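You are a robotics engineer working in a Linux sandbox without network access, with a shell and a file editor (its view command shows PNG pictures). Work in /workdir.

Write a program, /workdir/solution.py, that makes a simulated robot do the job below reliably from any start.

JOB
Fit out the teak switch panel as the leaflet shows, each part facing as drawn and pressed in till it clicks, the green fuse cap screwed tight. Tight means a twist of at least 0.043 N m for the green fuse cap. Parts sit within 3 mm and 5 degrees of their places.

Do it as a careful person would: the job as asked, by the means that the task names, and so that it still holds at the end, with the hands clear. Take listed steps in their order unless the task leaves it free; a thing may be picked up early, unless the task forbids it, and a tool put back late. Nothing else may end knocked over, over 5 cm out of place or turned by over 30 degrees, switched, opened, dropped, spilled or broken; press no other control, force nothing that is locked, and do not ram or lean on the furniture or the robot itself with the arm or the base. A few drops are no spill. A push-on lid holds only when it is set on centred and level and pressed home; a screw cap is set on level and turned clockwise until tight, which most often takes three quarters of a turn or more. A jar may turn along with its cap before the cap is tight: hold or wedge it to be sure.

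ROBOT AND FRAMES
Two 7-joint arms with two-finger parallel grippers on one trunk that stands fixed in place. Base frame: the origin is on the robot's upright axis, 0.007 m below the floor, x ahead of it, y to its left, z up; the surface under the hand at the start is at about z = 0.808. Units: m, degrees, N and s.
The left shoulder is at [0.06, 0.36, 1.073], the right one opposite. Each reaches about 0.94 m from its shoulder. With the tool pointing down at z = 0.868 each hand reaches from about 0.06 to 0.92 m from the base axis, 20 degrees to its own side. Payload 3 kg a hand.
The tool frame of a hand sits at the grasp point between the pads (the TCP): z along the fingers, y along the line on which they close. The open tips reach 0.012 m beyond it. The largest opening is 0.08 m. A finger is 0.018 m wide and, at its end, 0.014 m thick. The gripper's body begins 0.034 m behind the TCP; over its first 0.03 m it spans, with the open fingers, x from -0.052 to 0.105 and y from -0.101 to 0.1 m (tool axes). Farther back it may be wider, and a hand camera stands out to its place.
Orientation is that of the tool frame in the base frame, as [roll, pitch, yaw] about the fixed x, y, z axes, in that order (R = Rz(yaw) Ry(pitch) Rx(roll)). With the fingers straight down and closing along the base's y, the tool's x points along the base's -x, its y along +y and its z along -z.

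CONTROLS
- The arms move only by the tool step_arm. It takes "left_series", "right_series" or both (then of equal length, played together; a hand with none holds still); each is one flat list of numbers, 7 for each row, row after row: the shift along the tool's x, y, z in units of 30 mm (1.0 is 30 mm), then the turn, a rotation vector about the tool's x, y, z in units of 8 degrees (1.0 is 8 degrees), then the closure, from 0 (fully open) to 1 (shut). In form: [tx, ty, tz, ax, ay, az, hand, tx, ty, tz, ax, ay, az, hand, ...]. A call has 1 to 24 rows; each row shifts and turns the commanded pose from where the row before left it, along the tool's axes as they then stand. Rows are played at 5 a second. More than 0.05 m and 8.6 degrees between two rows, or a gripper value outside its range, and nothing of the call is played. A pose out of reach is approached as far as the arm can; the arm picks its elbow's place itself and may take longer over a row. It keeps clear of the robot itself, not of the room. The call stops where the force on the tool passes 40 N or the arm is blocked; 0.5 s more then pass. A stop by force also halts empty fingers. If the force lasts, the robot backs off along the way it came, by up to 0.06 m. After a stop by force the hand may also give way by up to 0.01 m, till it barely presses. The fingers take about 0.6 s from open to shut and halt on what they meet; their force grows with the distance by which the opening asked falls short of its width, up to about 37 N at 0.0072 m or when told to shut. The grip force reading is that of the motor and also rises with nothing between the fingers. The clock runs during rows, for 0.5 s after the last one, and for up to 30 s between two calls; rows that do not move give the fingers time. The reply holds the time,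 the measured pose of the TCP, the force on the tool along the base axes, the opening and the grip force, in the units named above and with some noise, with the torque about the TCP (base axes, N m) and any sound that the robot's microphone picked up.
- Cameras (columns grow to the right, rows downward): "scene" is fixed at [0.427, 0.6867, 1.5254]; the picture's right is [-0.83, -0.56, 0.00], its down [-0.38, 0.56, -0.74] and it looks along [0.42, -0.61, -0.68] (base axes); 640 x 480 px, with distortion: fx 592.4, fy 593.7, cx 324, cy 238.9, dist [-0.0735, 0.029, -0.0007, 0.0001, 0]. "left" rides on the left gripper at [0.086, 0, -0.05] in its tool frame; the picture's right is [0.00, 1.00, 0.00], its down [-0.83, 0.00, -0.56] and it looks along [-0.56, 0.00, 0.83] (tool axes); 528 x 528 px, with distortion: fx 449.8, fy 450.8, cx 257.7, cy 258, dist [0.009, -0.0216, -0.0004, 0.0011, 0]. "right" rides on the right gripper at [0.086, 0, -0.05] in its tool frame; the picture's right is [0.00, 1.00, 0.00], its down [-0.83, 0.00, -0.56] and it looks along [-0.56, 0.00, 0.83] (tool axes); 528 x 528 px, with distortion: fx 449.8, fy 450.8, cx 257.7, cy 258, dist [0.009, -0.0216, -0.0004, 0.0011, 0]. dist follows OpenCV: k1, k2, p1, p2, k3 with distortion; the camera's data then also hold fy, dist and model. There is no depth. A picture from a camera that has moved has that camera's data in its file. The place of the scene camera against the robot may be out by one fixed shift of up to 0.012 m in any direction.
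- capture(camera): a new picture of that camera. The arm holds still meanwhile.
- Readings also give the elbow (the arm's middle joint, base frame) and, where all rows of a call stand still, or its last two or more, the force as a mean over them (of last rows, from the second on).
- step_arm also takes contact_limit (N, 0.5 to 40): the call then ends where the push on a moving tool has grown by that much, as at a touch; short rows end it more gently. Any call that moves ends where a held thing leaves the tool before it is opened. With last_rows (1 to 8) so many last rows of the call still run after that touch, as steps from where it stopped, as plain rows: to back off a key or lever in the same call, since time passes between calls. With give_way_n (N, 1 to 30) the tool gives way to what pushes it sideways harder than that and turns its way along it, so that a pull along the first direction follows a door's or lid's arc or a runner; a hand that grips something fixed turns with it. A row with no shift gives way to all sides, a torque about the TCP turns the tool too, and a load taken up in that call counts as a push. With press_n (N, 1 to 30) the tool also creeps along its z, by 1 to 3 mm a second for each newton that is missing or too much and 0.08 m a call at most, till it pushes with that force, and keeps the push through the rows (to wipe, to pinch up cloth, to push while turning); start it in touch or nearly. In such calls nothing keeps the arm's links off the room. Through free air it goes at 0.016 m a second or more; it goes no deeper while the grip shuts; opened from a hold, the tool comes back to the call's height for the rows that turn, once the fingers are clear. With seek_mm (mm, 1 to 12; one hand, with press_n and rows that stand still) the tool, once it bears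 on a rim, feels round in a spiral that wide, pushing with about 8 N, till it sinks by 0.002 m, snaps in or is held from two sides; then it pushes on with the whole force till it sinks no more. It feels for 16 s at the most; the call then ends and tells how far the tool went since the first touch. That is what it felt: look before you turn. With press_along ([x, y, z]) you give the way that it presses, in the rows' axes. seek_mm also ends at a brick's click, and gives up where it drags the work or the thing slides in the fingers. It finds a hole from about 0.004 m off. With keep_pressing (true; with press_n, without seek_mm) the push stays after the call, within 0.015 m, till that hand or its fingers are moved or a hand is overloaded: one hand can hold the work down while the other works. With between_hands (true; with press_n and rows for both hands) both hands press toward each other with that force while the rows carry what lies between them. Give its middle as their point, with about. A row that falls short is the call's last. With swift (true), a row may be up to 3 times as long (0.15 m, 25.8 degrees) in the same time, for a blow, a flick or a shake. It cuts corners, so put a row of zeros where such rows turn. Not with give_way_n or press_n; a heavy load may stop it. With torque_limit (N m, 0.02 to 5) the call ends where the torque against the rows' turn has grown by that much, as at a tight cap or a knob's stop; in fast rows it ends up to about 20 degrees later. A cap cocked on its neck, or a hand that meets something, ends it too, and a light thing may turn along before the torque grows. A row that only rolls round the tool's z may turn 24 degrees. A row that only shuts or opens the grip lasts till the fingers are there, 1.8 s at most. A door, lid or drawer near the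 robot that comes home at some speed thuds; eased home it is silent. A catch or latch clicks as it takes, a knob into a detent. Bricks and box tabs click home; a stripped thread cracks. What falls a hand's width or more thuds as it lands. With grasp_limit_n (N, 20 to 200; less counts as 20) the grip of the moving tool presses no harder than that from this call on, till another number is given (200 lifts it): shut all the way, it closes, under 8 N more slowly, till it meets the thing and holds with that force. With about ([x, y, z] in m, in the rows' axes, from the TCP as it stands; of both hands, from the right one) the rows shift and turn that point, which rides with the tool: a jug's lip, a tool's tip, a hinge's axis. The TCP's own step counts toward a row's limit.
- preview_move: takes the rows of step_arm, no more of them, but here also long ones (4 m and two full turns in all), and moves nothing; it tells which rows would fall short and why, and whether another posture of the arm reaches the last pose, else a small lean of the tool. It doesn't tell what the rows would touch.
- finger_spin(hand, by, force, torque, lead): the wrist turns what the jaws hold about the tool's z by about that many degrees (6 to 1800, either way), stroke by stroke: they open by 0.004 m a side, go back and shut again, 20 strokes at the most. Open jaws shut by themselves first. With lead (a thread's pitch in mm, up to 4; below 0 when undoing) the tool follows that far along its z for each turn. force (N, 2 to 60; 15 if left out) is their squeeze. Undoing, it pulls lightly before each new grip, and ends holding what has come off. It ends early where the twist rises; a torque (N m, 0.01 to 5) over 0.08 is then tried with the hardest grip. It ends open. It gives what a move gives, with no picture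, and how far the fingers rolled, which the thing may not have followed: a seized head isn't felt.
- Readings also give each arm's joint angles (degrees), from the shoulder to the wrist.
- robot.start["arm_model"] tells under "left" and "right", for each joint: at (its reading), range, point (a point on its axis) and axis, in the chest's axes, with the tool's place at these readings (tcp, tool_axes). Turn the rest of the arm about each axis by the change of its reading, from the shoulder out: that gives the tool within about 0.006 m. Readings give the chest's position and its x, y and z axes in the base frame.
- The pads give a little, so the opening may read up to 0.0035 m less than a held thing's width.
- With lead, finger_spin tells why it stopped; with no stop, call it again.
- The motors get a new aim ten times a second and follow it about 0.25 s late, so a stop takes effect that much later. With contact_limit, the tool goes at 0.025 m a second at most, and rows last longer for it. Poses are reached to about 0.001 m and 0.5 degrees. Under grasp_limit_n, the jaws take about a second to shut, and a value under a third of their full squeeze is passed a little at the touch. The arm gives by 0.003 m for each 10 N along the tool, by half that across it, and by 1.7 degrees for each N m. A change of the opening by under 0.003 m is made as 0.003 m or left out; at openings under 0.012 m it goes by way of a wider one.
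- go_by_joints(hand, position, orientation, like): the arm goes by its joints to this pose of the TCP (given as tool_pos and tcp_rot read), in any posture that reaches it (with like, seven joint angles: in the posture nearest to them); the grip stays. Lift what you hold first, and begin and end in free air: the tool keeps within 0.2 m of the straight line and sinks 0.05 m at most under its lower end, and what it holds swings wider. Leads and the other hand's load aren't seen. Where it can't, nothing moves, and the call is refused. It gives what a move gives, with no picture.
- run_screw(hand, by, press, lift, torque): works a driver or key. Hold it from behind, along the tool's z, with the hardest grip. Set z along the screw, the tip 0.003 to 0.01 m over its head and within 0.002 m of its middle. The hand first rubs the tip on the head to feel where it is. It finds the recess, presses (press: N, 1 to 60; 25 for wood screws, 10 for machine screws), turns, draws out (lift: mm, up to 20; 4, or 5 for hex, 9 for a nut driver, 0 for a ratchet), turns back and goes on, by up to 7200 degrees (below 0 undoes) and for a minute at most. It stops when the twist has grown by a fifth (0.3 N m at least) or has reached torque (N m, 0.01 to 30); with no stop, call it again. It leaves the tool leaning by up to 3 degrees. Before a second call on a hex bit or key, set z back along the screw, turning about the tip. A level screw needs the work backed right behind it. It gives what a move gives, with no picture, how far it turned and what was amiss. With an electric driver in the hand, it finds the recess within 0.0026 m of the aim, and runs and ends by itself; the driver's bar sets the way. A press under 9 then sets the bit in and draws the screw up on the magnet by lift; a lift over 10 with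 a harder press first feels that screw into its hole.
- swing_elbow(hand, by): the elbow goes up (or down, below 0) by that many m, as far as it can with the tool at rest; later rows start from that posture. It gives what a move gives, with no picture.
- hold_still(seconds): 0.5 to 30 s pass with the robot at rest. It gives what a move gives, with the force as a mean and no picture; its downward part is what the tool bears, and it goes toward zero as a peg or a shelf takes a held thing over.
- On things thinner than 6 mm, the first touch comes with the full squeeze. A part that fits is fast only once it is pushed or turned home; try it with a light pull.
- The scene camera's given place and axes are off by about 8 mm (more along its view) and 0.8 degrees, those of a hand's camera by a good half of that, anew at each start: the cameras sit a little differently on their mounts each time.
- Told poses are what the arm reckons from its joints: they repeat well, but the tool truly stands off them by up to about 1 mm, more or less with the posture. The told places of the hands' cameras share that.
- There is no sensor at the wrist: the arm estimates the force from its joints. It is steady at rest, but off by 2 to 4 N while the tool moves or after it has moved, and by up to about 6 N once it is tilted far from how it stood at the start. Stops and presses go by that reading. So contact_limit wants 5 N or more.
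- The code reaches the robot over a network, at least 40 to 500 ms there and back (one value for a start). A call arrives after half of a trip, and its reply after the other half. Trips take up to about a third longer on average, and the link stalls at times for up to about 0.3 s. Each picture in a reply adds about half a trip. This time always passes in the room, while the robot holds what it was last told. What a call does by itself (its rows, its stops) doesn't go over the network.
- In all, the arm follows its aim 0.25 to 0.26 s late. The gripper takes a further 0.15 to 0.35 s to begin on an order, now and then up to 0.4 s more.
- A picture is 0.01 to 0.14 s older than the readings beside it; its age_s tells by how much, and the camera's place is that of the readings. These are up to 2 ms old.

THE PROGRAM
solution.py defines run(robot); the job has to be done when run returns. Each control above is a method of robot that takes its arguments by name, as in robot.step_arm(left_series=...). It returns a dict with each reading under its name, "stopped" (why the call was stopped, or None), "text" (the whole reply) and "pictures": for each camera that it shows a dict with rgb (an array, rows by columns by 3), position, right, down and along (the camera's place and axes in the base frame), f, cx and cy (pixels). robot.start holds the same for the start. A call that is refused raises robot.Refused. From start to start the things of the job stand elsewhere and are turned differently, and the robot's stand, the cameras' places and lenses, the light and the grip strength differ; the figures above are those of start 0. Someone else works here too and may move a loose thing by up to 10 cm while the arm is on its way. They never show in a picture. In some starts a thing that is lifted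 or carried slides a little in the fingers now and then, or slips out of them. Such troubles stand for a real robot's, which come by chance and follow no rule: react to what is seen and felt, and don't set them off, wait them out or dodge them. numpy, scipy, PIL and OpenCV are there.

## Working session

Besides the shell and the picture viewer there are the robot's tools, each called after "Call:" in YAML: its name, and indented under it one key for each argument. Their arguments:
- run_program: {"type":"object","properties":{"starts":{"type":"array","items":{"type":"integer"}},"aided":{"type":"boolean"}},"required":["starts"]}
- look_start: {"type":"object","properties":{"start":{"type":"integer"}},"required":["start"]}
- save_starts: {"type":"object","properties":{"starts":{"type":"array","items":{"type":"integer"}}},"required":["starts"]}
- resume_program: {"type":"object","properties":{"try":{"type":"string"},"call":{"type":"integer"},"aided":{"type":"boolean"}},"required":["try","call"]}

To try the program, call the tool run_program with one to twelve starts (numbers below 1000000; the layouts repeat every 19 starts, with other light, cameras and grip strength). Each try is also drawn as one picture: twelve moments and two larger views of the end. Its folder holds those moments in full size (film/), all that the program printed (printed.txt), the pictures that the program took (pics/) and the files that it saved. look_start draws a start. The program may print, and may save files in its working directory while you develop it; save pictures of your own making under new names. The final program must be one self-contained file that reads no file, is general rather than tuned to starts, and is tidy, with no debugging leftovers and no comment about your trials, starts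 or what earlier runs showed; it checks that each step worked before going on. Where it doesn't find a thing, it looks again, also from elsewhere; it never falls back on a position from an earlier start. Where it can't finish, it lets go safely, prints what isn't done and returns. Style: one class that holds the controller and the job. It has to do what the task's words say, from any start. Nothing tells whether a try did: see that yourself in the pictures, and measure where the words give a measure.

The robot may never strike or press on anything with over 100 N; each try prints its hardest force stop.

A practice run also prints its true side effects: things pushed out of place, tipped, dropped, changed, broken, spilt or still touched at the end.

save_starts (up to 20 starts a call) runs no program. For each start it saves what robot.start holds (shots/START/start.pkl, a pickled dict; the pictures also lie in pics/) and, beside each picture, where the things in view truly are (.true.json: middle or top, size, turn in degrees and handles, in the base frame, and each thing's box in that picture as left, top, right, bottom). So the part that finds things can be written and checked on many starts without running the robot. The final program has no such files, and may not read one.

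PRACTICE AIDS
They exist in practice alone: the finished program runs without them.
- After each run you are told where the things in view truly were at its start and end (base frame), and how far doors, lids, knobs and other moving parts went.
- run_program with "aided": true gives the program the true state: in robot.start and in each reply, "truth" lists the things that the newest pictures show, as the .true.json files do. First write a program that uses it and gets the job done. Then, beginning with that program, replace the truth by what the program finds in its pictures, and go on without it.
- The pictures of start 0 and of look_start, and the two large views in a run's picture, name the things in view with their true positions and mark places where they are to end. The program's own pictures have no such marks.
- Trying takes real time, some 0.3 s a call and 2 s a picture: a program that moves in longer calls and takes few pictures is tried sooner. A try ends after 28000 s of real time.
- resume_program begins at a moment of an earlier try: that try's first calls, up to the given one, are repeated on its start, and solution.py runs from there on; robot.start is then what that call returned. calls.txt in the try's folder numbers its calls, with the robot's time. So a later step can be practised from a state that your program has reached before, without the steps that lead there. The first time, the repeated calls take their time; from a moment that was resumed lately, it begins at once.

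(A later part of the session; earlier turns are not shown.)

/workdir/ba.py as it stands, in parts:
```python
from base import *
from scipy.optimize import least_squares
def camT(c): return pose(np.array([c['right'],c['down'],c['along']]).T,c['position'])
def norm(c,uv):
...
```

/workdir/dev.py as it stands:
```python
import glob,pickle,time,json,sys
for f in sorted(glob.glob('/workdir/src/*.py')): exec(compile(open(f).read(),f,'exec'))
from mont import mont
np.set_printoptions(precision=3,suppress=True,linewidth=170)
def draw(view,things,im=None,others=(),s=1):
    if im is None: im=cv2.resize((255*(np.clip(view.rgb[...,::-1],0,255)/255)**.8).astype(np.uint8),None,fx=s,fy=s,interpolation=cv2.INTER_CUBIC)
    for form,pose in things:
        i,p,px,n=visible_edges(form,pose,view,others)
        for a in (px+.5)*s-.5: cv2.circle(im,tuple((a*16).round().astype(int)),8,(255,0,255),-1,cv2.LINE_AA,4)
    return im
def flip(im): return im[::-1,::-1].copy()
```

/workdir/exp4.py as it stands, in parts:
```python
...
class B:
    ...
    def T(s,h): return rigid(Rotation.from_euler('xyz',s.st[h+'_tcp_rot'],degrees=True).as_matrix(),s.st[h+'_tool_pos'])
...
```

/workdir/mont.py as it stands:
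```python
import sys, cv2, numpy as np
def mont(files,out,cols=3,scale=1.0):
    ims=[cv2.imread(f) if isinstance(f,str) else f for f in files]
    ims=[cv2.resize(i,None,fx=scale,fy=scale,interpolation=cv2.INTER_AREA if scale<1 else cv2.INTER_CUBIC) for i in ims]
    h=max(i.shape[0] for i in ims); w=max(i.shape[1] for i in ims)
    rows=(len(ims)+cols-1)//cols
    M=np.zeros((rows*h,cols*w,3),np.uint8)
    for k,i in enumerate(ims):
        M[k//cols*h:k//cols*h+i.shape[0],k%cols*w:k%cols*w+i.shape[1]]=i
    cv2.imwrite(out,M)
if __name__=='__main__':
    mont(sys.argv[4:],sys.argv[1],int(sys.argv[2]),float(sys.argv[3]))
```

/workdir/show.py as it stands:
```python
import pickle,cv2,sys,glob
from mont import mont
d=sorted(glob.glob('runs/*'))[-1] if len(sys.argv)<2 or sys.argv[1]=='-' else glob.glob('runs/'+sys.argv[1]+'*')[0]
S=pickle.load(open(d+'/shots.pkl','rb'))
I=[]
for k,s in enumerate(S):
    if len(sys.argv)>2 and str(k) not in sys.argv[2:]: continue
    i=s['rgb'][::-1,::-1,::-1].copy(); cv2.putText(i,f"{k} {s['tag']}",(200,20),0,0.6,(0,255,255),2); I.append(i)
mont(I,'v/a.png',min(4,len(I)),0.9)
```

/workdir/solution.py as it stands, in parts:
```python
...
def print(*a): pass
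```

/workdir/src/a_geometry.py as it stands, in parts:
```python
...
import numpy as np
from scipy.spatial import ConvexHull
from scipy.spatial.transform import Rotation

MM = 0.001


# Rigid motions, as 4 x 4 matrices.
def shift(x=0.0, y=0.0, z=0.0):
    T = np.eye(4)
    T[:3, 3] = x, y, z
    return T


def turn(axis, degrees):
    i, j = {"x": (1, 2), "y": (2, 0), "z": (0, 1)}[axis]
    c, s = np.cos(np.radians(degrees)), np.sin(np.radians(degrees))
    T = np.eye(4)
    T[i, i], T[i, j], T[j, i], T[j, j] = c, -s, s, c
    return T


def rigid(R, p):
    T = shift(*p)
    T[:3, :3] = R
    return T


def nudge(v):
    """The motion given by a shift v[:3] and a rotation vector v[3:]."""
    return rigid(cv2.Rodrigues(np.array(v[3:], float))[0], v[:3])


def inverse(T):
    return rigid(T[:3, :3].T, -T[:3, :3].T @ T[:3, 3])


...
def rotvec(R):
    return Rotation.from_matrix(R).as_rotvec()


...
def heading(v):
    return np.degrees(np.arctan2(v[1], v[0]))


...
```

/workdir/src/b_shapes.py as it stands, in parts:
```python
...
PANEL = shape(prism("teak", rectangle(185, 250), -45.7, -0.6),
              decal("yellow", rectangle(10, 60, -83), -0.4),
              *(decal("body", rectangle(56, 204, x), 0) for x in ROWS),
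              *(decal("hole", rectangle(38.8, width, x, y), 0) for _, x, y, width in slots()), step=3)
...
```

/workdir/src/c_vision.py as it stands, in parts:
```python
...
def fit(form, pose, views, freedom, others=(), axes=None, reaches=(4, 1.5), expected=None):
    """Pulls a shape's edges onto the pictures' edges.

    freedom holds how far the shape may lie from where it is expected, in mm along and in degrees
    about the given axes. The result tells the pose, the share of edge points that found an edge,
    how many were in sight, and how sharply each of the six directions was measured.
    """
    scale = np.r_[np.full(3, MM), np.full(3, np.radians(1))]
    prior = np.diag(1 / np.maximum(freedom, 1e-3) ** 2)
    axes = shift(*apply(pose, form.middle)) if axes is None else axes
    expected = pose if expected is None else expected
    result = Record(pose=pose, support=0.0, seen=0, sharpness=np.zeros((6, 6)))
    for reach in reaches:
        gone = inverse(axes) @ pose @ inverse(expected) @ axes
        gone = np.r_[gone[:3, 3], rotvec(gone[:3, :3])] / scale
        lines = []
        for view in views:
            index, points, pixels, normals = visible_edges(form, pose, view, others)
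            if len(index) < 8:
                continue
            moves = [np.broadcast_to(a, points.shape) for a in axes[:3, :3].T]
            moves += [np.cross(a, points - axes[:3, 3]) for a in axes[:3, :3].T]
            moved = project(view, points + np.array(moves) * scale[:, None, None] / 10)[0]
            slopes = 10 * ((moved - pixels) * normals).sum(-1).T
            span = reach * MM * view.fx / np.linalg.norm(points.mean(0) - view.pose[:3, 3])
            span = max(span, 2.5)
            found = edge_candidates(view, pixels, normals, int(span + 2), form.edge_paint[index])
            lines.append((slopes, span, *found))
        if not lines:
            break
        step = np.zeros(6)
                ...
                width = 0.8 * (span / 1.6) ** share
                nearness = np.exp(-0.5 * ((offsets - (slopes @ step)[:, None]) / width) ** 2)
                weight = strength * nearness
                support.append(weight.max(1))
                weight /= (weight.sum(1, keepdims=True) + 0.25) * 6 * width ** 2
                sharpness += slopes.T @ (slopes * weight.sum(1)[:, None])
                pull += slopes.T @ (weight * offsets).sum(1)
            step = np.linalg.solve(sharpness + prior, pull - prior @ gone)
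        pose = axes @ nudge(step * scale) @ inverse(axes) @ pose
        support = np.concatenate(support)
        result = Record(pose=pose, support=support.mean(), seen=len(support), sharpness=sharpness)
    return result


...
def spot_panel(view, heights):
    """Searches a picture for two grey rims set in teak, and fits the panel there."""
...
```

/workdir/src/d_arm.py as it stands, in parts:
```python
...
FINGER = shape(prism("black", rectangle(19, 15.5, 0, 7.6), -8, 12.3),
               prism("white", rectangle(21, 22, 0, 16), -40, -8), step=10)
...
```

Call:
run_program:
  starts: [10,11,12,13,14,15,16,17,18]
  aided: true

```text
start 10: the program ran to its end; ended at 79 s after 45 calls; force stops 0; side effects: none; picture: runs/009_start10/film.png
truly, at the start (base frame, m): pilot lamp module middle [0.723, -0.15, 0.818], turned -126.0 degrees; fuse holder module middle [0.674, -0.279, 0.818], turned -31.0 degrees; white switch module middle [0.735, 0.197, 0.818], turned -88.0 degrees; white switch module middle [0.896, 0.366, 0.818], turned -39.0 degrees; white switch module middle [0.652, 0.368, 0.818], turned -135.0 degrees; white switch module middle [0.8, 0.365, 0.818], turned 5.0 degrees; fan regulator module middle [0.684, 0.276, 0.828], turned -175.0 degrees; red main switch module middle [0.799, -0.172, 0.825], turned -126.0 degrees; grey blank module middle [0.787, 0.287, 0.818], turned -172.0 degrees; white switch module middle [0.657, -0.204, 0.825], turned -100.0 degrees; socket module middle [0.748, -0.24, 0.823], turned -95.0 degrees; white switch module middle [0.842, -0.345, 0.818], turned -3.0 degrees; blue bell push module middle [0.834, 0.185, 0.818], turned -79.0 degrees; blue cover frame middle [0.928, 0.278,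 0.812], turned -1.0 degrees; blue cover frame middle [0.899, -0.255, 0.812], turned -3.0 degrees; green fuse cap middle [0.649, -0.347, 0.816], turned 162.0 degrees
truly, at the end (base frame, m): pilot lamp module middle [0.723, -0.15, 0.818], turned -126.0 degrees; fuse holder module middle [0.674, -0.279, 0.818], turned -31.0 degrees; white switch module middle [0.735, 0.197, 0.818], turned -88.0 degrees; white switch module middle [0.896, 0.366, 0.818], turned -39.0 degrees; white switch module middle [0.652, 0.368, 0.818], turned -135.0 degrees; white switch module middle [0.8, 0.365, 0.818], turned 5.0 degrees; fan regulator module middle [0.684, 0.276, 0.828], turned -175.0 degrees; red main switch module middle [0.799, -0.172, 0.825], turned -126.0 degrees; grey blank module middle [0.787, 0.287, 0.818], turned -172.0 degrees; white switch module middle [0.657, -0.204, 0.825], turned -100.0 degrees; socket module middle [0.748, -0.24, 0.823], turned -95.0 degrees; white switch module middle [0.842, -0.345, 0.818], turned -3.0 degrees; blue bell push module middle [0.834, 0.185, 0.818], turned -79.0 degrees; blue cover frame middle [0.928, 0.278, 0.812], turned -1.0 degrees; blue cover frame middle [0.899, -0.255, 0.812], turned -3.0 degrees; green fuse cap middle [0.649, -0.347, 0.816], turned 162.0 degrees

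start 11: the program ran to its end; ended at 72 s after 45 calls; force stops 0; side effects: none; picture: runs/009_start11/film.png
truly, at the start (base frame, m): pilot lamp module middle [0.826, -0.238, 0.811], turned 169.0 degrees; fuse holder module middle [0.688, -0.215, 0.817], turned -52.0 degrees; white switch module middle [0.666, 0.294, 0.811], turned -14.0 degrees; white switch module middle [0.622, 0.158, 0.811], turned -176.0 degrees; white switch module middle [0.732, 0.26, 0.811], turned 89.0 degrees; white switch module middle [0.822, 0.293, 0.811], turned -100.0 degrees; fan regulator module middle [0.752, 0.173, 0.822], turned 176.0 degrees; red main switch module middle [0.754, -0.244, 0.819], turned 86.0 degrees; grey blank module middle [0.687, 0.161, 0.811], turned 82.0 degrees; white switch module middle [0.65, -0.297, 0.811], turned -12.0 degrees; socket module middle [0.743, -0.314, 0.817], turned -101.0 degrees; white switch module middle [0.895, -0.379, 0.811], turned -93.0 degrees; blue bell push module middle [0.653, 0.227, 0.811], turned -146.0 degrees; blue cover frame middle [0.91, 0.208, 0.806], turned -1.0 degrees; blue cover frame middle [0.898, -0.312, 0.806], turned -1.0 degrees; green fuse cap middle [0.832, -0.366, 0.81], turned 30.0 degrees
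truly, at the end (base frame, m): pilot lamp module middle [0.826, -0.238, 0.811], turned 169.0 degrees; fuse holder module middle [0.688, -0.215, 0.817], turned -52.0 degrees; white switch module middle [0.666, 0.294, 0.811], turned -14.0 degrees; white switch module middle [0.622, 0.158, 0.811], turned -176.0 degrees; white switch module middle [0.732, 0.26, 0.811], turned 89.0 degrees; white switch module middle [0.822, 0.293, 0.811], turned -100.0 degrees; fan regulator module middle [0.752, 0.173, 0.822], turned 176.0 degrees; red main switch module middle [0.754, -0.244, 0.819], turned 86.0 degrees; grey blank module middle [0.687, 0.161, 0.811], turned 82.0 degrees; white switch module middle [0.65, -0.297, 0.811], turned -12.0 degrees; socket module middle [0.743, -0.314, 0.817], turned -101.0 degrees; white switch module middle [0.895, -0.379, 0.811], turned -93.0 degrees; blue bell push module middle [0.653, 0.227, 0.811], turned -146.0 degrees; blue cover frame middle [0.91, 0.208, 0.806], turned -1.0 degrees; blue cover frame middle [0.898, -0.312, 0.806], turned -1.0 degrees; green fuse cap middle [0.832, -0.366, 0.81], turned 30.0 degrees

start 12: the program ran to its end; ended at 73 s after 45 calls; force stops 0; side effects: none; picture: runs/009_start12/film.png
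truly, at the start (base frame, m): pilot lamp module middle [0.601, -0.366, 0.813], turned -58.0 degrees; fuse holder module middle [0.781, -0.246, 0.813], turned 78.0 degrees; white switch module middle [0.614, 0.144, 0.813], turned -10.0 degrees; white switch module middle [0.662, 0.271, 0.813], turned 120.0 degrees; white switch module middle [0.785, 0.097, 0.813], turned 96.0 degrees; white switch module middle [0.732, 0.251, 0.821], turned -125.0 degrees; fan regulator module middle [0.683, 0.111, 0.824], turned 148.0 degrees; red main switch module middle [0.683, -0.228, 0.821], turned -93.0 degrees; grey blank module middle [0.74, 0.201, 0.819], turned -92.0 degrees; white switch module middle [0.613, -0.252, 0.821], turned -117.0 degrees; socket module middle [0.869, -0.417, 0.819], turned -166.0 degrees; white switch module middle [0.703, -0.332, 0.813], turned 52.0 degrees; blue bell push module middle [0.65, 0.209, 0.821], turned -82.0 degrees; blue cover frame middle [0.906, 0.203, 0.808], turned 0.0 degrees; blue cover frame middle [0.857, -0.334, 0.808], turned -5.0 degrees; green fuse cap middle [0.829, -0.32, 0.812], turned -34.0 degrees
truly, at the end (base frame, m): pilot lamp module middle [0.601, -0.366, 0.813], turned -58.0 degrees; fuse holder module middle [0.781, -0.246, 0.813], turned 78.0 degrees; white switch module middle [0.614, 0.144, 0.813], turned -10.0 degrees; white switch module middle [0.662, 0.271, 0.813], turned 120.0 degrees; white switch module middle [0.785, 0.097, 0.813], turned 96.0 degrees; white switch module middle [0.732, 0.251, 0.821], turned -125.0 degrees; fan regulator module middle [0.683, 0.111, 0.824], turned 148.0 degrees; red main switch module middle [0.683, -0.228, 0.821], turned -93.0 degrees; grey blank module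 middle [0.74, 0.201, 0.819], turned -92.0 degrees; white switch module middle [0.613, -0.252, 0.821], turned -117.0 degrees; socket module middle [0.869, -0.417, 0.819], turned -166.0 degrees; white switch module middle [0.703, -0.332, 0.813], turned 52.0 degrees; blue bell push module middle [0.65, 0.209, 0.821], turned -82.0 degrees; blue cover frame middle [0.906, 0.203, 0.808], turned 0.0 degrees; blue cover frame middle [0.857, -0.334, 0.808], turned -5.0 degrees; green fuse cap middle [0.829, -0.32, 0.812], turned -34.0 degrees

start 13: the program ran to its end; ended at 90 s after 45 calls; force stops 0; side effects: none; picture: runs/009_start13/film.png
truly, at the start (base frame, m): pilot lamp module middle [0.669, -0.265, 0.812], turned 63.0 degrees; fuse holder module middle [0.888, -0.471, 0.812], turned -54.0 degrees; white switch module middle [0.656, 0.058, 0.82], turned -97.0 degrees; white switch module middle [0.718, 0.21, 0.812], turned -130.0 degrees; white switch module middle [0.65, 0.144, 0.812], turned 59.0 degrees; white switch module middle [0.924, 0.218, 0.812], turned 116.0 degrees; fan regulator module middle [0.735, 0.113, 0.823], turned -104.0 degrees; red main switch module middle [0.783, -0.285, 0.82], turned -19.0 degrees; grey blank module middle [0.828, 0.231, 0.812], turned -148.0 degrees; white switch module middle [0.573, -0.301, 0.812], turned 173.0 degrees; socket module middle [0.699, -0.353, 0.818], turned -106.0 degrees; white switch module middle [0.622, -0.407, 0.812], turned 16.0 degrees; blue bell push module middle [0.801, 0.061, 0.812], turned 122.0 degrees; blue cover frame middle [0.891, 0.146, 0.807], turned -6.0 degrees; blue cover frame middle [0.849, -0.378, 0.807], turned -6.0 degrees; green fuse cap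 middle [0.769, -0.377, 0.811], turned -23.0 degrees
truly, at the end (base frame, m): pilot lamp module middle [0.669, -0.265, 0.812], turned 63.0 degrees; fuse holder module middle [0.888, -0.471, 0.812], turned -54.0 degrees; white switch module middle [0.656, 0.058, 0.82], turned -97.0 degrees; white switch module middle [0.718, 0.21, 0.812], turned -130.0 degrees; white switch module middle [0.65, 0.144, 0.812], turned 59.0 degrees; white switch module middle [0.924, 0.218, 0.812], turned 116.0 degrees; fan regulator module middle [0.735, 0.113, 0.823], turned -104.0 degrees; red main switch module middle [0.783, -0.285, 0.82], turned -19.0 degrees; grey blank module middle [0.828, 0.231, 0.812], turned -148.0 degrees; white switch module middle [0.573, -0.301, 0.812], turned 173.0 degrees; socket module middle [0.699, -0.353, 0.818], turned -106.0 degrees; white switch module middle [0.622, -0.407, 0.812], turned 16.0 degrees; blue bell push module middle [0.801, 0.061, 0.812], turned 122.0 degrees; blue cover frame middle [0.891, 0.146, 0.807], turned -6.0 degrees; blue cover frame middle [0.849, -0.378, 0.807], turned -6.0 degrees; green fuse cap middle [0.769, -0.377, 0.811], turned -23.0 degrees

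start 14: the program ran to its end; ended at 74 s after 45 calls; force stops 0; side effects: none; picture: runs/009_start14/film.png
truly, at the start (base frame, m): pilot lamp module middle [0.656, -0.242, 0.819], turned 172.0 degrees; fuse holder module middle [0.588, -0.376, 0.819], turned -149.0 degrees; white switch module middle [0.653, 0.208, 0.819], turned -112.0 degrees; white switch module middle [0.839, 0.281, 0.819], turned -125.0 degrees; white switch module middle [0.745, 0.229, 0.819], turned 150.0 degrees; white switch module middle [0.679, 0.29, 0.819], turned 135.0 degrees; fan regulator module middle [0.723, 0.162, 0.83], turned -97.0 degrees; red main switch module middle [0.711, -0.237, 0.827], turned -96.0 degrees; grey blank module middle [0.954, 0.27, 0.819], turned -8.0 degrees; white switch module middle [0.594, -0.262, 0.819], turned 132.0 degrees; socket module middle [0.705, -0.322, 0.825], turned -89.0 degrees; white switch module middle [0.82, -0.425, 0.819], turned 85.0 degrees; blue bell push module middle [0.768, 0.31, 0.819], turned -2.0 degrees; blue cover frame middle [0.9, 0.192, 0.814], turned -5.0 degrees; blue cover frame middle [0.859, -0.327, 0.814], turned -5.0 degrees; green fuse cap middle [0.793, -0.219, 0.818], turned 64.0 degrees
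truly, at the end (base frame, m): pilot lamp module middle [0.656, -0.242, 0.819], turned 172.0 degrees; fuse holder module middle [0.588, -0.376, 0.819], turned -149.0 degrees; white switch module middle [0.653, 0.208, 0.819], turned -112.0 degrees; white switch module middle [0.839, 0.281, 0.819], turned -125.0 degrees; white switch module middle [0.745, 0.229, 0.819], turned 150.0 degrees; white switch module middle [0.679, 0.29, 0.819], turned 135.0 degrees; fan regulator module middle [0.723, 0.162, 0.83], turned -97.0 degrees; red main switch module middle [0.711, -0.237, 0.827], turned -96.0 degrees; grey blank module middle [0.954, 0.27, 0.819], turned -8.0 degrees; white switch module middle [0.594, -0.262, 0.819], turned 132.0 degrees; socket module middle [0.705, -0.322, 0.825], turned -89.0 degrees; white switch module middle [0.82, -0.425, 0.819], turned 85.0 degrees; blue bell push module middle [0.768, 0.31, 0.819], turned -2.0 degrees; blue cover frame middle [0.9, 0.192, 0.814], turned -5.0 degrees; blue cover frame middle [0.859, -0.327, 0.814], turned -5.0 degrees; green fuse cap middle [0.793, -0.219, 0.818], turned 64.0 degrees

start 15: the program ran to its end; ended at 86 s after 45 calls; force stops 0; side effects: none; picture: runs/009_start15/film.png
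truly, at the start (base frame, m): pilot lamp module middle [0.613, -0.18, 0.803], turned -70.0 degrees; fuse holder module middle [0.921, -0.357, 0.803], turned -50.0 degrees; white switch module middle [0.689, 0.186, 0.811], turned -119.0 degrees; white switch module middle [0.601, 0.227, 0.803], turned 49.0 degrees; white switch module middle [0.932, 0.314, 0.803], turned 47.0 degrees; white switch module middle [0.783, 0.325, 0.803], turned -160.0 degrees; fan regulator module middle [0.762, 0.167, 0.814], turned -15.0 degrees; red main switch module middle [0.762, -0.198, 0.811], turned -52.0 degrees; grey blank module middle [0.855, 0.333, 0.803], turned -4.0 degrees; white switch module middle [0.624, -0.278, 0.803], turned -130.0 degrees; socket module middle [0.696, -0.28, 0.809], turned -82.0 degrees; white switch module middle [0.57, -0.354, 0.803], turned -163.0 degrees; blue bell push module middle [0.713, 0.269, 0.803], turned 28.0 degrees; blue cover frame middle [0.88, 0.239, 0.798], turned -2.0 degrees; blue cover frame middle [0.864, -0.281, 0.798], turned -2.0 degrees; green fuse cap middle [0.807, -0.366, 0.802], turned -27.0 degrees
truly, at the end (base frame, m): pilot lamp module middle [0.613, -0.18, 0.803], turned -70.0 degrees; fuse holder module middle [0.921, -0.357, 0.803], turned -50.0 degrees; white switch module middle [0.689, 0.186, 0.811], turned -119.0 degrees; white switch module middle [0.601, 0.227, 0.803], turned 49.0 degrees; white switch module middle [0.932, 0.314, 0.803], turned 47.0 degrees; white switch module middle [0.783, 0.325, 0.803], turned -160.0 degrees; fan regulator module middle [0.762, 0.167, 0.814], turned -15.0 degrees; red main switch module middle [0.762, -0.198, 0.811], turned -52.0 degrees; grey blank module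 middle [0.855, 0.333, 0.803], turned -4.0 degrees; white switch module middle [0.624, -0.278, 0.803], turned -130.0 degrees; socket module middle [0.696, -0.28, 0.809], turned -82.0 degrees; white switch module middle [0.57, -0.354, 0.803], turned -163.0 degrees; blue bell push module middle [0.713, 0.269, 0.803], turned 28.0 degrees; blue cover frame middle [0.88, 0.239, 0.798], turned -2.0 degrees; blue cover frame middle [0.864, -0.281, 0.798], turned -2.0 degrees; green fuse cap middle [0.807, -0.366, 0.802], turned -27.0 degrees

start 16: the program ran to its end; ended at 85 s after 45 calls; force stops 0; side effects: none; picture: runs/009_start16/film.png
truly, at the start (base frame, m): pilot lamp module middle [0.848, -0.354, 0.81], turned -22.0 degrees; fuse holder module middle [0.665, -0.292, 0.816], turned -116.0 degrees; white switch module middle [0.913, 0.33, 0.81], turned 54.0 degrees; white switch module middle [0.817, 0.337, 0.81], turned 72.0 degrees; white switch module middle [0.622, 0.306, 0.81], turned 110.0 degrees; white switch module middle [0.752, 0.176, 0.817], turned -111.0 degrees; fan regulator module middle [0.638, 0.164, 0.82], turned -128.0 degrees; red main switch module middle [0.744, -0.19, 0.817], turned -100.0 degrees; grey blank module middle [0.712, 0.242, 0.81], turned 113.0 degrees; white switch module middle [0.584, -0.361, 0.808], turned -178.0 degrees; socket module middle [0.633, -0.219, 0.816], turned -88.0 degrees; white switch module middle [0.649, -0.359, 0.817], turned -90.0 degrees; blue bell push module middle [0.643, 0.24, 0.81], turned -20.0 degrees; blue cover frame middle [0.88, 0.24, 0.804], turned -1.0 degrees; blue cover frame middle [0.873, -0.279, 0.804], turned -1.0 degrees; green fuse cap middle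 [0.904, -0.348, 0.808], turned 128.0 degrees
truly, at the end (base frame, m): pilot lamp module middle [0.848, -0.354, 0.81], turned -22.0 degrees; fuse holder module middle [0.665, -0.292, 0.816], turned -116.0 degrees; white switch module middle [0.913, 0.33, 0.81], turned 54.0 degrees; white switch module middle [0.817, 0.337, 0.81], turned 72.0 degrees; white switch module middle [0.622, 0.306, 0.81], turned 110.0 degrees; white switch module middle [0.752, 0.176, 0.817], turned -111.0 degrees; fan regulator module middle [0.638, 0.164, 0.82], turned -128.0 degrees; red main switch module middle [0.744, -0.19, 0.817], turned -100.0 degrees; grey blank module middle [0.712, 0.242, 0.81], turned 113.0 degrees; white switch module middle [0.584, -0.361, 0.808], turned -178.0 degrees; socket module middle [0.633, -0.219, 0.816], turned -88.0 degrees; white switch module middle [0.649, -0.359, 0.817], turned -90.0 degrees; blue bell push module middle [0.643, 0.24, 0.81], turned -20.0 degrees; blue cover frame middle [0.88, 0.24, 0.804], turned -1.0 degrees; blue cover frame middle [0.873, -0.279, 0.804], turned -1.0 degrees; green fuse cap middle [0.904, -0.348, 0.808], turned 128.0 degrees

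start 17: the program ran to its end; ended at 90 s after 45 calls; force stops 0; side effects: none; picture: runs/009_start17/film.png
truly, at the start (base frame, m): pilot lamp module middle [0.593, -0.132, 0.819], turned 44.0 degrees; fuse holder module middle [0.579, 0.023, 0.819], turned -173.0 degrees; white switch module middle [0.668, 0.221, 0.827], turned -111.0 degrees; white switch module middle [0.639, 0.282, 0.819], turned 79.0 degrees; white switch module middle [0.817, 0.221, 0.819], turned -57.0 degrees; white switch module middle [0.748, 0.38, 0.819], turned 85.0 degrees; fan regulator module middle [0.737, 0.223, 0.83], turned -98.0 degrees; red main switch module middle [0.733, -0.127, 0.827], turned 15.0 degrees; grey blank module middle [0.872, 0.403, 0.819], turned 58.0 degrees; white switch module middle [0.632, -0.211, 0.819], turned 116.0 degrees; socket module middle [0.661, -0.146, 0.825], turned 81.0 degrees; white switch module middle [0.577, -0.311, 0.819], turned 80.0 degrees; blue bell push module middle [0.725, 0.293, 0.819], turned -15.0 degrees; blue cover frame middle [0.896, 0.293, 0.813], turned -6.0 degrees; blue cover frame middle [0.825, -0.229, 0.813], turned -2.0 degrees; green fuse cap middle [0.633, -0.315, 0.817], turned 180.0 degrees
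truly, at the end (base frame, m): pilot lamp module middle [0.593, -0.132, 0.819], turned 44.0 degrees; fuse holder module middle [0.579, 0.023, 0.819], turned -173.0 degrees; white switch module middle [0.668, 0.221, 0.827], turned -111.0 degrees; white switch module middle [0.639, 0.282, 0.819], turned 79.0 degrees; white switch module middle [0.817, 0.221, 0.819], turned -57.0 degrees; white switch module middle [0.748, 0.38, 0.819], turned 85.0 degrees; fan regulator module middle [0.737, 0.223, 0.83], turned -98.0 degrees; red main switch module middle [0.733, -0.127, 0.827], turned 15.0 degrees; grey blank module middle [0.872, 0.403, 0.819], turned 58.0 degrees; white switch module middle [0.632, -0.211, 0.819], turned 116.0 degrees; socket module middle [0.661, -0.146, 0.825], turned 81.0 degrees; white switch module middle [0.577, -0.311, 0.819], turned 80.0 degrees; blue bell push module middle [0.725, 0.293, 0.819], turned -15.0 degrees; blue cover frame middle [0.896, 0.293, 0.813], turned -6.0 degrees; blue cover frame middle [0.825, -0.229, 0.813], turned -2.0 degrees; green fuse cap middle [0.633, -0.315, 0.817], turned 180.0 degrees

start 18: the program ran to its end; ended at 72 s after 45 calls; force stops 0; side effects: none; picture: runs/009_start18/film.png
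truly, at the start (base frame, m): pilot lamp module middle [0.668, -0.167, 0.818], turned -96.0 degrees; fuse holder module middle [0.666, -0.291, 0.817], turned -92.0 degrees; white switch module middle [0.753, 0.265, 0.812], turned 73.0 degrees; white switch module middle [0.654, 0.218, 0.812], turned 64.0 degrees; white switch module middle [0.675, 0.362, 0.812], turned 177.0 degrees; white switch module middle [0.725, 0.172, 0.812], turned 140.0 degrees; fan regulator module middle [0.821, 0.168, 0.822], turned 2.0 degrees; red main switch module middle [0.772, -0.174, 0.819], turned -110.0 degrees; grey blank module middle [0.894, 0.355, 0.812], turned 74.0 degrees; white switch module middle [0.689, -0.233, 0.812], turned -158.0 degrees; socket module middle [0.754, -0.258, 0.817], turned -94.0 degrees; white switch module middle [0.627, -0.233, 0.812], turned 61.0 degrees; blue bell push module middle [0.629, 0.291, 0.812], turned -165.0 degrees; blue cover frame middle [0.908, 0.278, 0.806], turned 0.0 degrees; blue cover frame middle [0.898, -0.26, 0.806], turned -1.0 degrees; green fuse cap middle [0.906, -0.323, 0.81], turned -95.0 degrees
truly, at the end (base frame, m): pilot lamp module middle [0.668, -0.167, 0.818], turned -96.0 degrees; fuse holder module middle [0.666, -0.291, 0.817], turned -92.0 degrees; white switch module middle [0.753, 0.265, 0.812], turned 73.0 degrees; white switch module middle [0.654, 0.218, 0.812], turned 64.0 degrees; white switch module middle [0.675, 0.362, 0.812], turned 177.0 degrees; white switch module middle [0.725, 0.172, 0.812], turned 140.0 degrees; fan regulator module middle [0.821, 0.168, 0.822], turned 2.0 degrees; red main switch module middle [0.772, -0.174, 0.819], turned -110.0 degrees; grey blank module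 middle [0.894, 0.355, 0.812], turned 74.0 degrees; white switch module middle [0.689, -0.233, 0.812], turned -158.0 degrees; socket module middle [0.754, -0.258, 0.817], turned -94.0 degrees; white switch module middle [0.627, -0.233, 0.812], turned 61.0 degrees; blue bell push module middle [0.629, 0.291, 0.812], turned -165.0 degrees; blue cover frame middle [0.908, 0.278, 0.806], turned 0.0 degrees; blue cover frame middle [0.898, -0.26, 0.806], turned -1.0 degrees; green fuse cap middle [0.906, -0.323, 0.81], turned -95.0 degrees
```

```bash
cd /workdir && mkdir -p sur && cp runs/007_start0/shots.pkl sur/0.pkl && for i in 1 2 3 4 5 6 7 8 9; do cp runs/008_start$i/shots.pkl sur/$i.pkl; done; for i in 10 11 12 13 14 15 16 17 18; do cp runs/009_start$i/shots.pkl sur/$i.pkl; done; du -sh sur runs; df -h . | tail -1; python show.py 009_start12 1 3 5 6 7 8 9 10 16 17 18 20; python - <<'E'
import pickle
S=pickle.load(open('/workdir/sur/12.pkl','rb'))
print(S[7].keys()); print(S[7]['truth'][:2])
E
```

```text
320M	sur
683M	runs
/dev/vda        252G  2.6G   79G   4% /
dict_keys(['position', 'right', 'down', 'along', 'f', 'cx', 'cy', 'fy', 'dist', 'model', 'age_s', 'rgb', 'tag', 'hand', 'T', 'opening', 'truth'])
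[{'name': 'pilot lamp module', 'centre': [0.601, -0.366, 0.813], 'size': [0.022, 0.045, 0.035], 'yaw': -58.0, 'tilt': 85, 'foot_top_z': [0.801, 0.826]}, {'name': 'fuse holder module', 'centre': [0.781, -0.246, 0.813], 'size': [0.022, 0.045, 0.033], 'yaw': 78.0, 'tilt': 85, 'foot_top_z': [0.801, 0.826]}]
```

View /workdir/v/a.png

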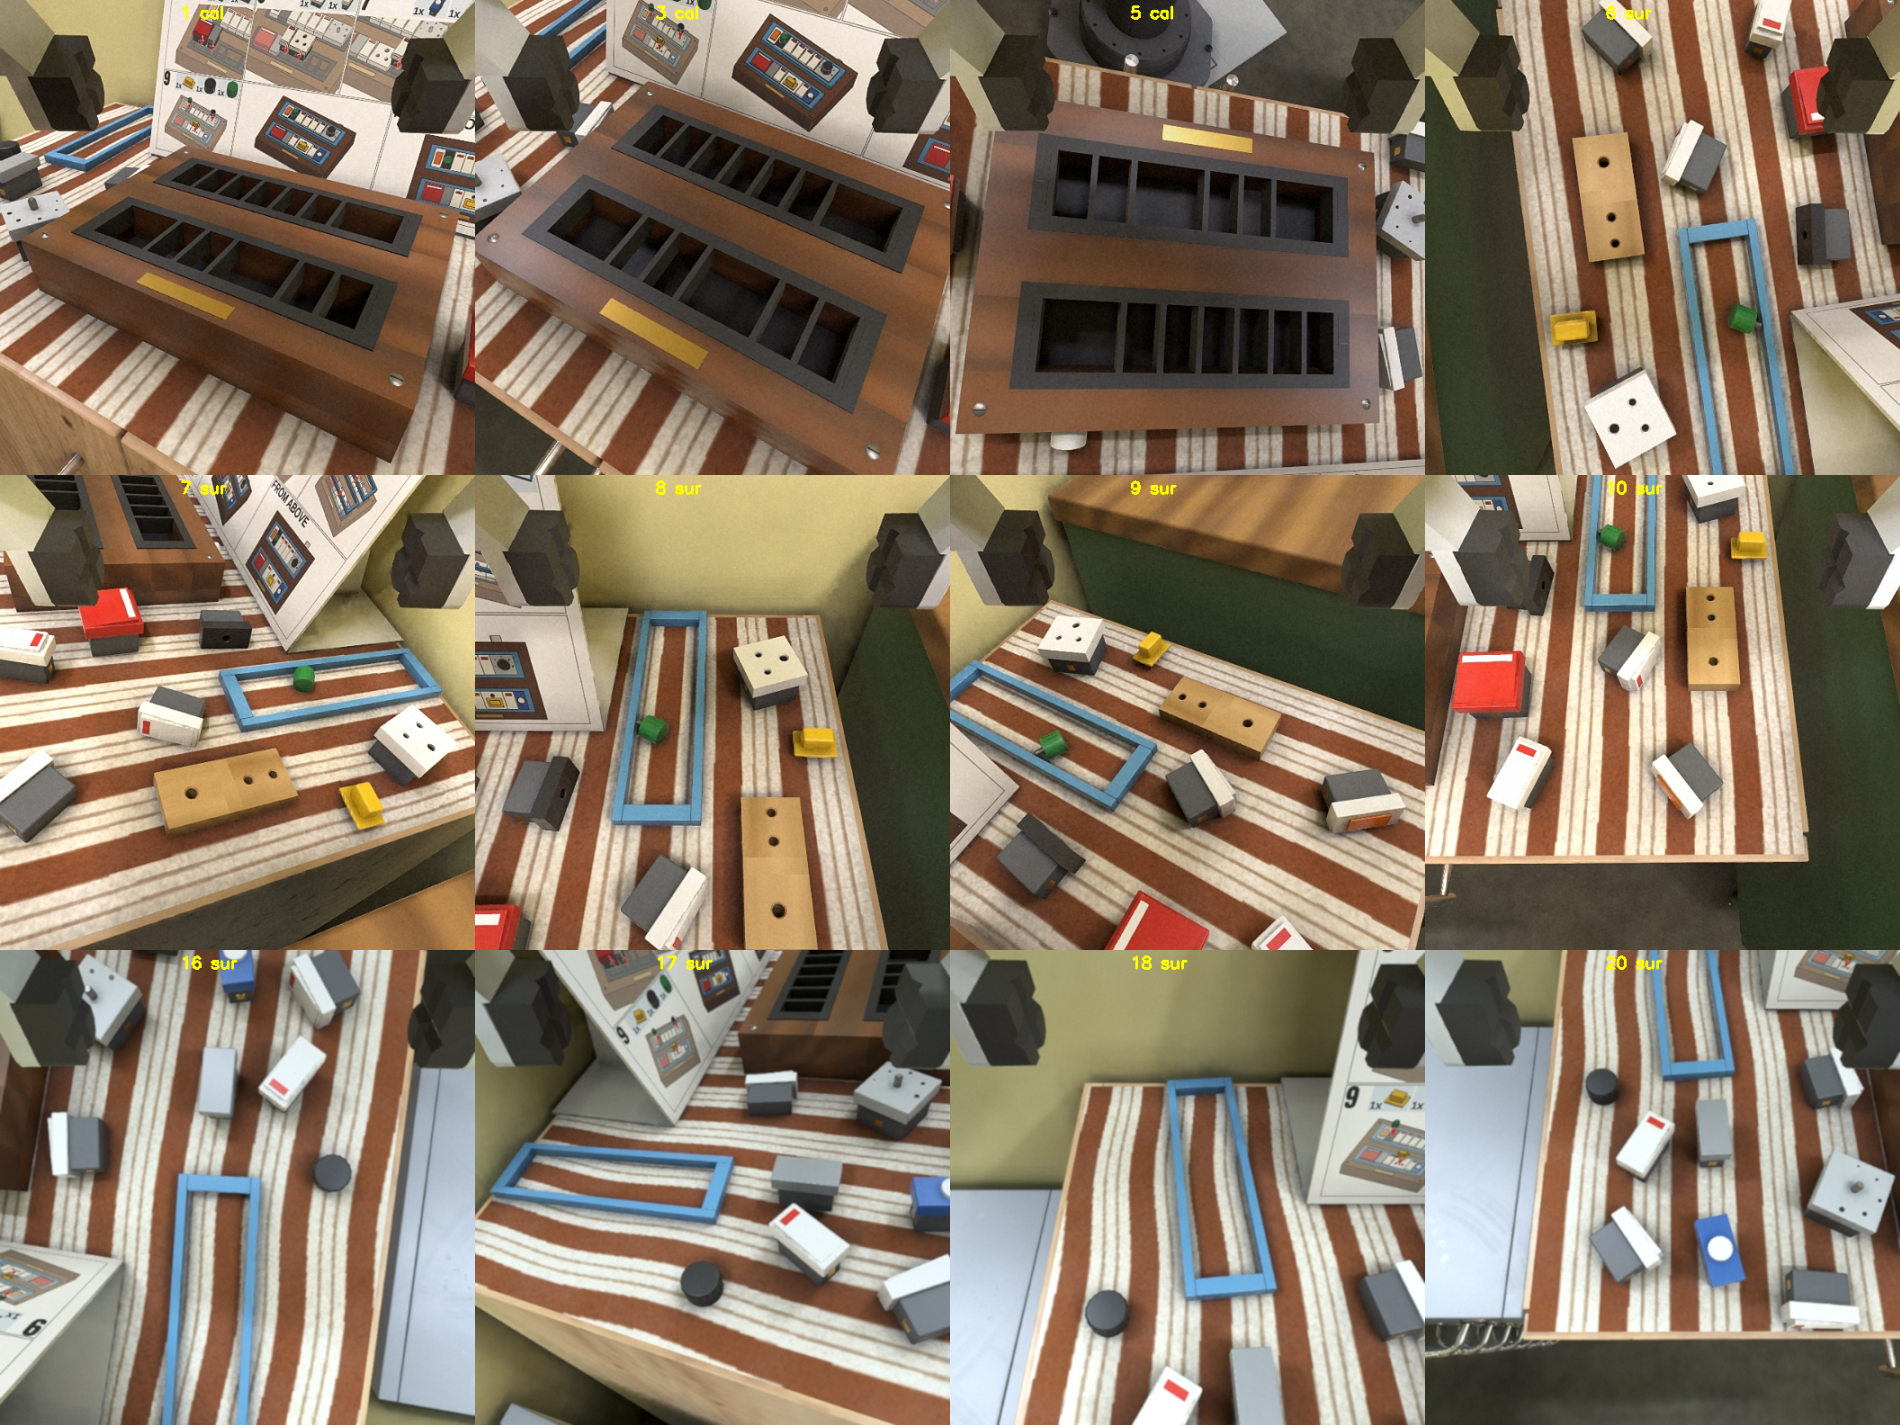

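```bash
cd /workdir && cat >> src/c_vision.py <<'E'
def departure(pose, expected, axes):
    """How far a pose lies from the expected one, in mm along and degrees about the axes."""
    gone = inverse(axes) @ pose @ inverse(expected) @ axes
    return np.r_[gone[:3, 3], rotvec(gone[:3, :3])] / UNITS


def adjust_mount(mount, told, panel, sightings):
    """The camera mount and panel pose on which the sightings of the panel agree best."""
    def poses(v):
        return mount @ nudge(v[:6] * UNITS), panel @ nudge(v[6:] * UNITS)

    def misfit(v):
        camera, pose = poses(v)
        rows = [departure(camera, told, told) / [5, 5, 5, 0.5, 0.5, 0.5], np.degrees(pose[2, :2]) / 0.03]
        for tool, seen, weight in sightings:
            rows.append(weight @ departure(tool @ camera @ seen, pose, pose))
        return np.concatenate(rows)

    return poses(least_squares(misfit, np.zeros(12), loss="soft_l1", f_scale=2, diff_step=1e-4).x)


E
python - <<'E'
import re
s=open('/workdir/src/a_geometry.py').read()
s=s.replace("from scipy.spatial import ConvexHull\n","from scipy.optimize import least_squares\n").replace("MM = 0.001\n","MM = 0.001\nUNITS = np.r_[np.full(3, MM), np.full(3, np.radians(1))]\n")
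open('/workdir/src/a_geometry.py','w').write(s)
s=open('/workdir/src/c_vision.py').read()
s=s.replace("    scale = np.r_[np.full(3, MM), np.full(3, np.radians(1))]\n","")
s=s.replace("""        gone = inverse(axes) @ pose @ inverse(expected) @ axes
        gone = np.r_[gone[:3, 3], rotvec(gone[:3, :3])] / scale
""","        gone = departure(pose, expected, axes)\n").replace("* scale[","* UNITS[").replace("step * scale","step * UNITS")
open('/workdir/src/c_vision.py','w').write(s)
E
cat >> dev.py <<'E'
def campose(c):
    U,_,V=np.linalg.svd(np.array([c['right'],c['down'],c['along']]).T)
    return rigid(U@V,c['position'])
def mkview(c,mount):
    return Record(hand=c['hand'],tool=c['T'],pose=c['T']@mount,rgb=cv2.GaussianBlur(c['rgb'].astype(np.float32),(0,0),.7),fx=c['f'],fy=c['fy'],cx=c['cx'],cy=c['cy'],dist=c['dist'],fingers=[(FINGER,c['T']@turn('z',a)@shift(y=c['opening']/2)) for a in (0,180)])
E
cat > t_cal.py <<'E'
from dev import *
out={}
for n in range(19):
    S=pickle.load(open(f'sur/{n}.pkl','rb')); t=time.time()
    told={c['hand']:inverse(c['T'])@campose(c) for c in S}
    P=spot_panel(mkview(S[0],told['right']),np.arange(.80,.89,.02)).pose
    res={}
    for h in ('right','left'):
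        M=told[h]; sights=[]; sup=[]
        for c in S:
            if c['hand']!=h or c['tag']!='cal': continue
            v=mkview(c,M)
            if not sights: P=spot_panel(v,P[2,3]+np.array([-.01,0,.01])).pose
            f=fit(PANEL,P,[v],[15,15,15,2,2,2],axes=P,reaches=(8,5,2,1.2)); sup.append(f.support)
            cov=np.linalg.inv(f.sharpness+1e-3*np.eye(6))+np.diag([.3,.3,.3,.08,.08,.08])**2
            sights.append((c['T'],inverse(v.pose)@f.pose,np.linalg.inv(np.linalg.cholesky(cov))))
            M,P=adjust_mount(M,told[h],P,sights)
        r=np.array([departure(T@M@s,P,P) for T,s,w in sights])
        res[h]=(M,P)
        print(n,h[0],'sup %.2f'%min(sup),'corr',departure(M,told[h],told[h]).round(1),'M',(M[:3,3]*1000).round(1),'P',(P[:3,3]*1000).round(1),'%.2f'%heading(P[:,0]),'rms',np.sqrt((r**2).mean(0)).round(2))
    out[n]=res
pickle.dump(out,open('cal.pkl','wb')); print(time.time()-t)
E
python t_cal.py
```

```text
0 r sup 0.80 corr [ 2.7 -3.9  1.3  0.6  0.1 -0.4] M [ 88.5   1.1 -48.6] P [747.3  35.  852.2] -0.16 rms [0.13 0.06 0.16 0.03 0.08 0.02]
0 l sup 0.76 corr [-0.1  3.4 -0.2 -0.  -0.2  0.4] M [ 83.2   1.4 -51.9] P [747.4  34.9 852.6] -0.13 rms [0.12 0.07 0.1  0.02 0.05 0.02]
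1 r sup 0.77 corr [ 1.7  0.   8.9 -0.1 -0.5  0.7] M [ 81.   -0.  -44.9] P [707.9  21.2 845.3] 2.24 rms [0.06 0.1  0.09 0.03 0.02 0.01]
1 l sup 0.20 corr [-5.6  1.5  6.2 -0.2  0.5 -0.4] M [ 80.9  -4.4 -45.8] P [700.9  24.9 849.6] 2.89 rms [0.77 2.96 1.85 1.07 1.82 0.12]
2 r sup 0.76 corr [ 4.5 -0.1  8.7 -0.3  0.   0. ] M [ 81.3   2.6 -44.8] P [703.6 -31.2 850.3] -3.60 rms [0.09 0.14 0.14 0.02 0.02 0.01]
2 l sup 0.74 corr [ 3.5  5.1  0.9 -0.2 -0.3 -0.2] M [ 81.3   4.5 -51.8] P [704.3 -30.9 851.1] -3.33 rms [0.15 0.1  0.12 0.06 0.06 0.01]
3 r sup 0.80 corr [-0.4 -0.5  6.4 -0.1  0.   0.1] M [ 82.9  -1.7 -46.2] P [744.1 -50.8 853.1] -0.79 rms [0.04 0.06 0.19 0.07 0.07 0.02]
3 l sup 0.79 corr [-4.   2.1 -3.  -0.1 -0.5 -0.3] M [ 85.8  -2.8 -53.4] P [744.4 -50.2 852. ] -0.61 rms [0.09 0.05 0.21 0.06 0.06 0.01]
4 r sup 0.79 corr [-1.1 -1.8  4.9  0.2  0.   0. ] M [ 85.   -2.7 -47.1] P [716.2 -58.4 838.9] -5.89 rms [0.09 0.06 0.22 0.03 0.04 0.01]
4 l sup 0.18 corr [-1.5  0.9  4.6  0.2  0.2 -0.1] M [ 82.8  -0.5 -46.6] P [710.2 -52.  840.8] -5.33 rms [0.61 2.71 1.97 1.19 2.64 0.31]
5 r sup 0.24 corr [ 2.5 -6.  -1.2 -0.4  0.3  0.1] M [ 92.1   0.5 -49.3] P [751.1   9.4 845.7] -0.64 rms [0.89 3.2  3.12 0.56 1.9  0.27]
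5 l sup 0.48 corr [-2.4 -0.5 -4.  -0.2 -0.5  0.1] M [ 88.6  -1.1 -52.9] P [750.8  10.  847.3] -0.74 rms [3.39 1.48 0.31 0.33 0.06 0.03]
6 r sup 0.77 corr [-1.9 -3.9 -4.3  0.1  0.  -0.8] M [ 91.6  -3.6 -53.2] P [744.  -57.5 845.9] -0.10 rms [0.06 0.05 0.18 0.09 0.06 0.02]
6 l sup 0.77 corr [ 0.5 -0.3 -0.3  0.2  0.5 -0.2] M [ 86.3   1.6 -50.1] P [744.3 -57.5 846.2] -0.04 rms [0.13 0.12 0.15 0.07 0.08 0.01]
7 r sup 0.78 corr [-6.1  3.5 -9.1 -0.3 -0.4 -0.3] M [ 88.5  -7.8 -61.2] P [713.9 -88.6 852.7] -6.14 rms [0.06 0.1  0.15 0.04 0.08 0.02]
7 l sup 0.81 corr [-1.7 -2.2  6.9  0.1 -0.6  0.4] M [ 83.9  -0.6 -42.9] P [713.8 -88.2 853. ] -6.14 rms [0.09 0.11 0.17 0.05 0.05 0.01]
8 r sup 0.80 corr [-1.7 -0.6 -4.7 -0.1  0.2 -0.1] M [ 89.2  -3.5 -55.6] P [746.9  91.7 840.6] 4.83 rms [0.09 0.12 0.15 0.02 0.07 0.02]
8 l sup 0.78 corr [ 1.3  2.1  1.8 -0.1 -0.2  0.3] M [ 83.3   2.5 -49.6] P [746.8  91.3 840.5] 4.78 rms [0.15 0.22 0.15 0.06 0.04 0.03]
9 r sup 0.76 corr [-2.   2.4 -5.1  0.   0.3 -0. ] M [ 87.   -3.9 -57.4] P [732.   55.8 852.1] 2.75 rms [0.19 0.14 0.26 0.04 0.04 0.02]
9 l sup 0.78 corr [-3.7  1.9 -1.2 -0.3  0.3 -0.2] M [ 85.2  -2.6 -51.9] P [732.2  56.1 852.9] 2.97 rms [0.08 0.02 0.33 0.09 0.13 0.03]
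10 r sup 0.79 corr [ 1.8 -2.5 -2.2  0.1  0.   0.1] M [ 89.4  -0.2 -52.4] P [750.    9.7 852.9] -3.03 rms [0.13 0.1  0.26 0.05 0.06 0.01]
10 l sup 0.80 corr [-1.9  0.7  0.6 -0.2  0.1  0. ] M [ 85.2  -0.7 -49.8] P [749.6   9.9 852.5] -2.99 rms [0.04 0.11 0.13 0.06 0.03 0.02]
11 r sup 0.77 corr [ 0.9  0.1 -7.1  0.2 -0.2  0.1] M [ 90.  -1. -58.] P [741.6 -50.  847.1] -1.19 rms [0.05 0.08 0.17 0.04 0.05 0.01]
11 l sup 0.50 corr [-1.5 -4.2 -5.6 -0.3 -0.4 -0.1] M [ 92.6  -0.6 -52. ] P [742.2 -51.1 844.8] -1.18 rms [0.31 1.35 0.24 0.41 0.09 0.16]
12 r sup 0.29 corr [ 2.5  0.2 -7.5 -0.5 -0.1 -0.3] M [ 90.1   0.6 -58.1] P [718.7 -62.3 848. ] -5.00 rms [2.18 0.49 0.16 0.57 1.55 1.01]
12 l sup 0.76 corr [ 2.6  1.7 -1.5  0.  -0.6 -0. ] M [ 85.5   3.6 -52.1] P [718.5 -63.2 849.4] -5.07 rms [0.05 0.04 0.05 0.06 0.07 0.02]
13 r sup 0.48 corr [ 3.9 -3.1 -3.3  0.1  0.3  0. ] M [ 90.7   2.2 -52.8] P [ 717.4 -104.   846.8] -6.17 rms [3.32 1.45 0.36 0.31 0.06 0.03]
13 l sup 0.79 corr [-4.  -0.  -1.2 -0.  -0.4 -0.3] M [ 86.5  -2.9 -51. ] P [ 715.9 -104.1  847.3] -6.45 rms [0.14 0.12 0.16 0.03 0.05 0.01]
14 r sup 0.80 corr [-0.6  0.5 -4.5  0.   0.1  0.7] M [ 88.4  -2.1 -55.9] P [717.7 -57.3 854.1] -4.49 rms [0.09 0.09 0.05 0.05 0.07 0.01]
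14 l sup 0.78 corr [ 0.3  7.9 -8.4 -0.8  0.  -0. ] M [ 85.8   1.3 -60.3] P [717.5 -56.6 854.5] -4.58 rms [0.09 0.06 0.1  0.05 0.06 0.02]
15 r sup 0.79 corr [-0.4  1.1  7.2  0.4  0.1 -0.4] M [ 81.1  -2.1 -46.5] P [709.9 -18.4 838.9] -1.63 rms [0.08 0.14 0.07 0.04 0.03 0.01]
15 l sup 0.43 corr [-7.4  4.1  3.7 -0.3  0.2 -0.2] M [ 80.6  -6.1 -49.2] P [709.6 -17.4 839.8] -1.66 rms [0.4  1.39 0.4  0.49 0.19 0.2 ]
16 r sup 0.46 corr [ 6.   3.7 -0.5  0.2  0.4 -0.1] M [ 83.1   4.4 -54.2] P [714.7 -20.5 843.5] -0.60 rms [3.45 1.58 0.29 0.34 0.13 0.04]
16 l sup 0.23 corr [ 5.4 -0.8  2.1 -0.1 -0.3  0.3] M [ 85.7   6.5 -47.9] P [717.3  -7.3 843.5] -0.92 rms [0.6  0.92 5.63 1.45 0.22 0.2 ]
17 r sup 0.15 corr [-1.3  5.5 -9.   0.2  0.2 -0.2] M [ 84.7  -2.9 -59.4] P [722.6  45.2 859. ] -5.79 rms [0.75 0.56 3.42 1.08 2.83 0.41]
17 l sup 0.78 corr [ 4.1  2.8  0.3 -0.1  0.4  0. ] M [ 83.6   5.1 -51.1] P [708.7  48.2 854.5] -5.63 rms [0.13 0.03 0.16 0.02 0.06 0.01]
18 r sup 0.77 corr [ 3.2  0.1  6.8 -0.   0.4  0.2] M [ 82.    1.5 -46.5] P [739.1   0.6 846.6] -0.58 rms [0.08 0.12 0.13 0.04 0.04 0.01]
18 l sup 0.80 corr [ 0.7  3.5 -6.5 -0.2  0.3 -0. ] M [ 86.6   1.9 -57.4] P [739.1   0.9 846.1] -0.63 rms [0.03 0.11 0.13 0.06 0.1  0.02]
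1.3768751621246338
```

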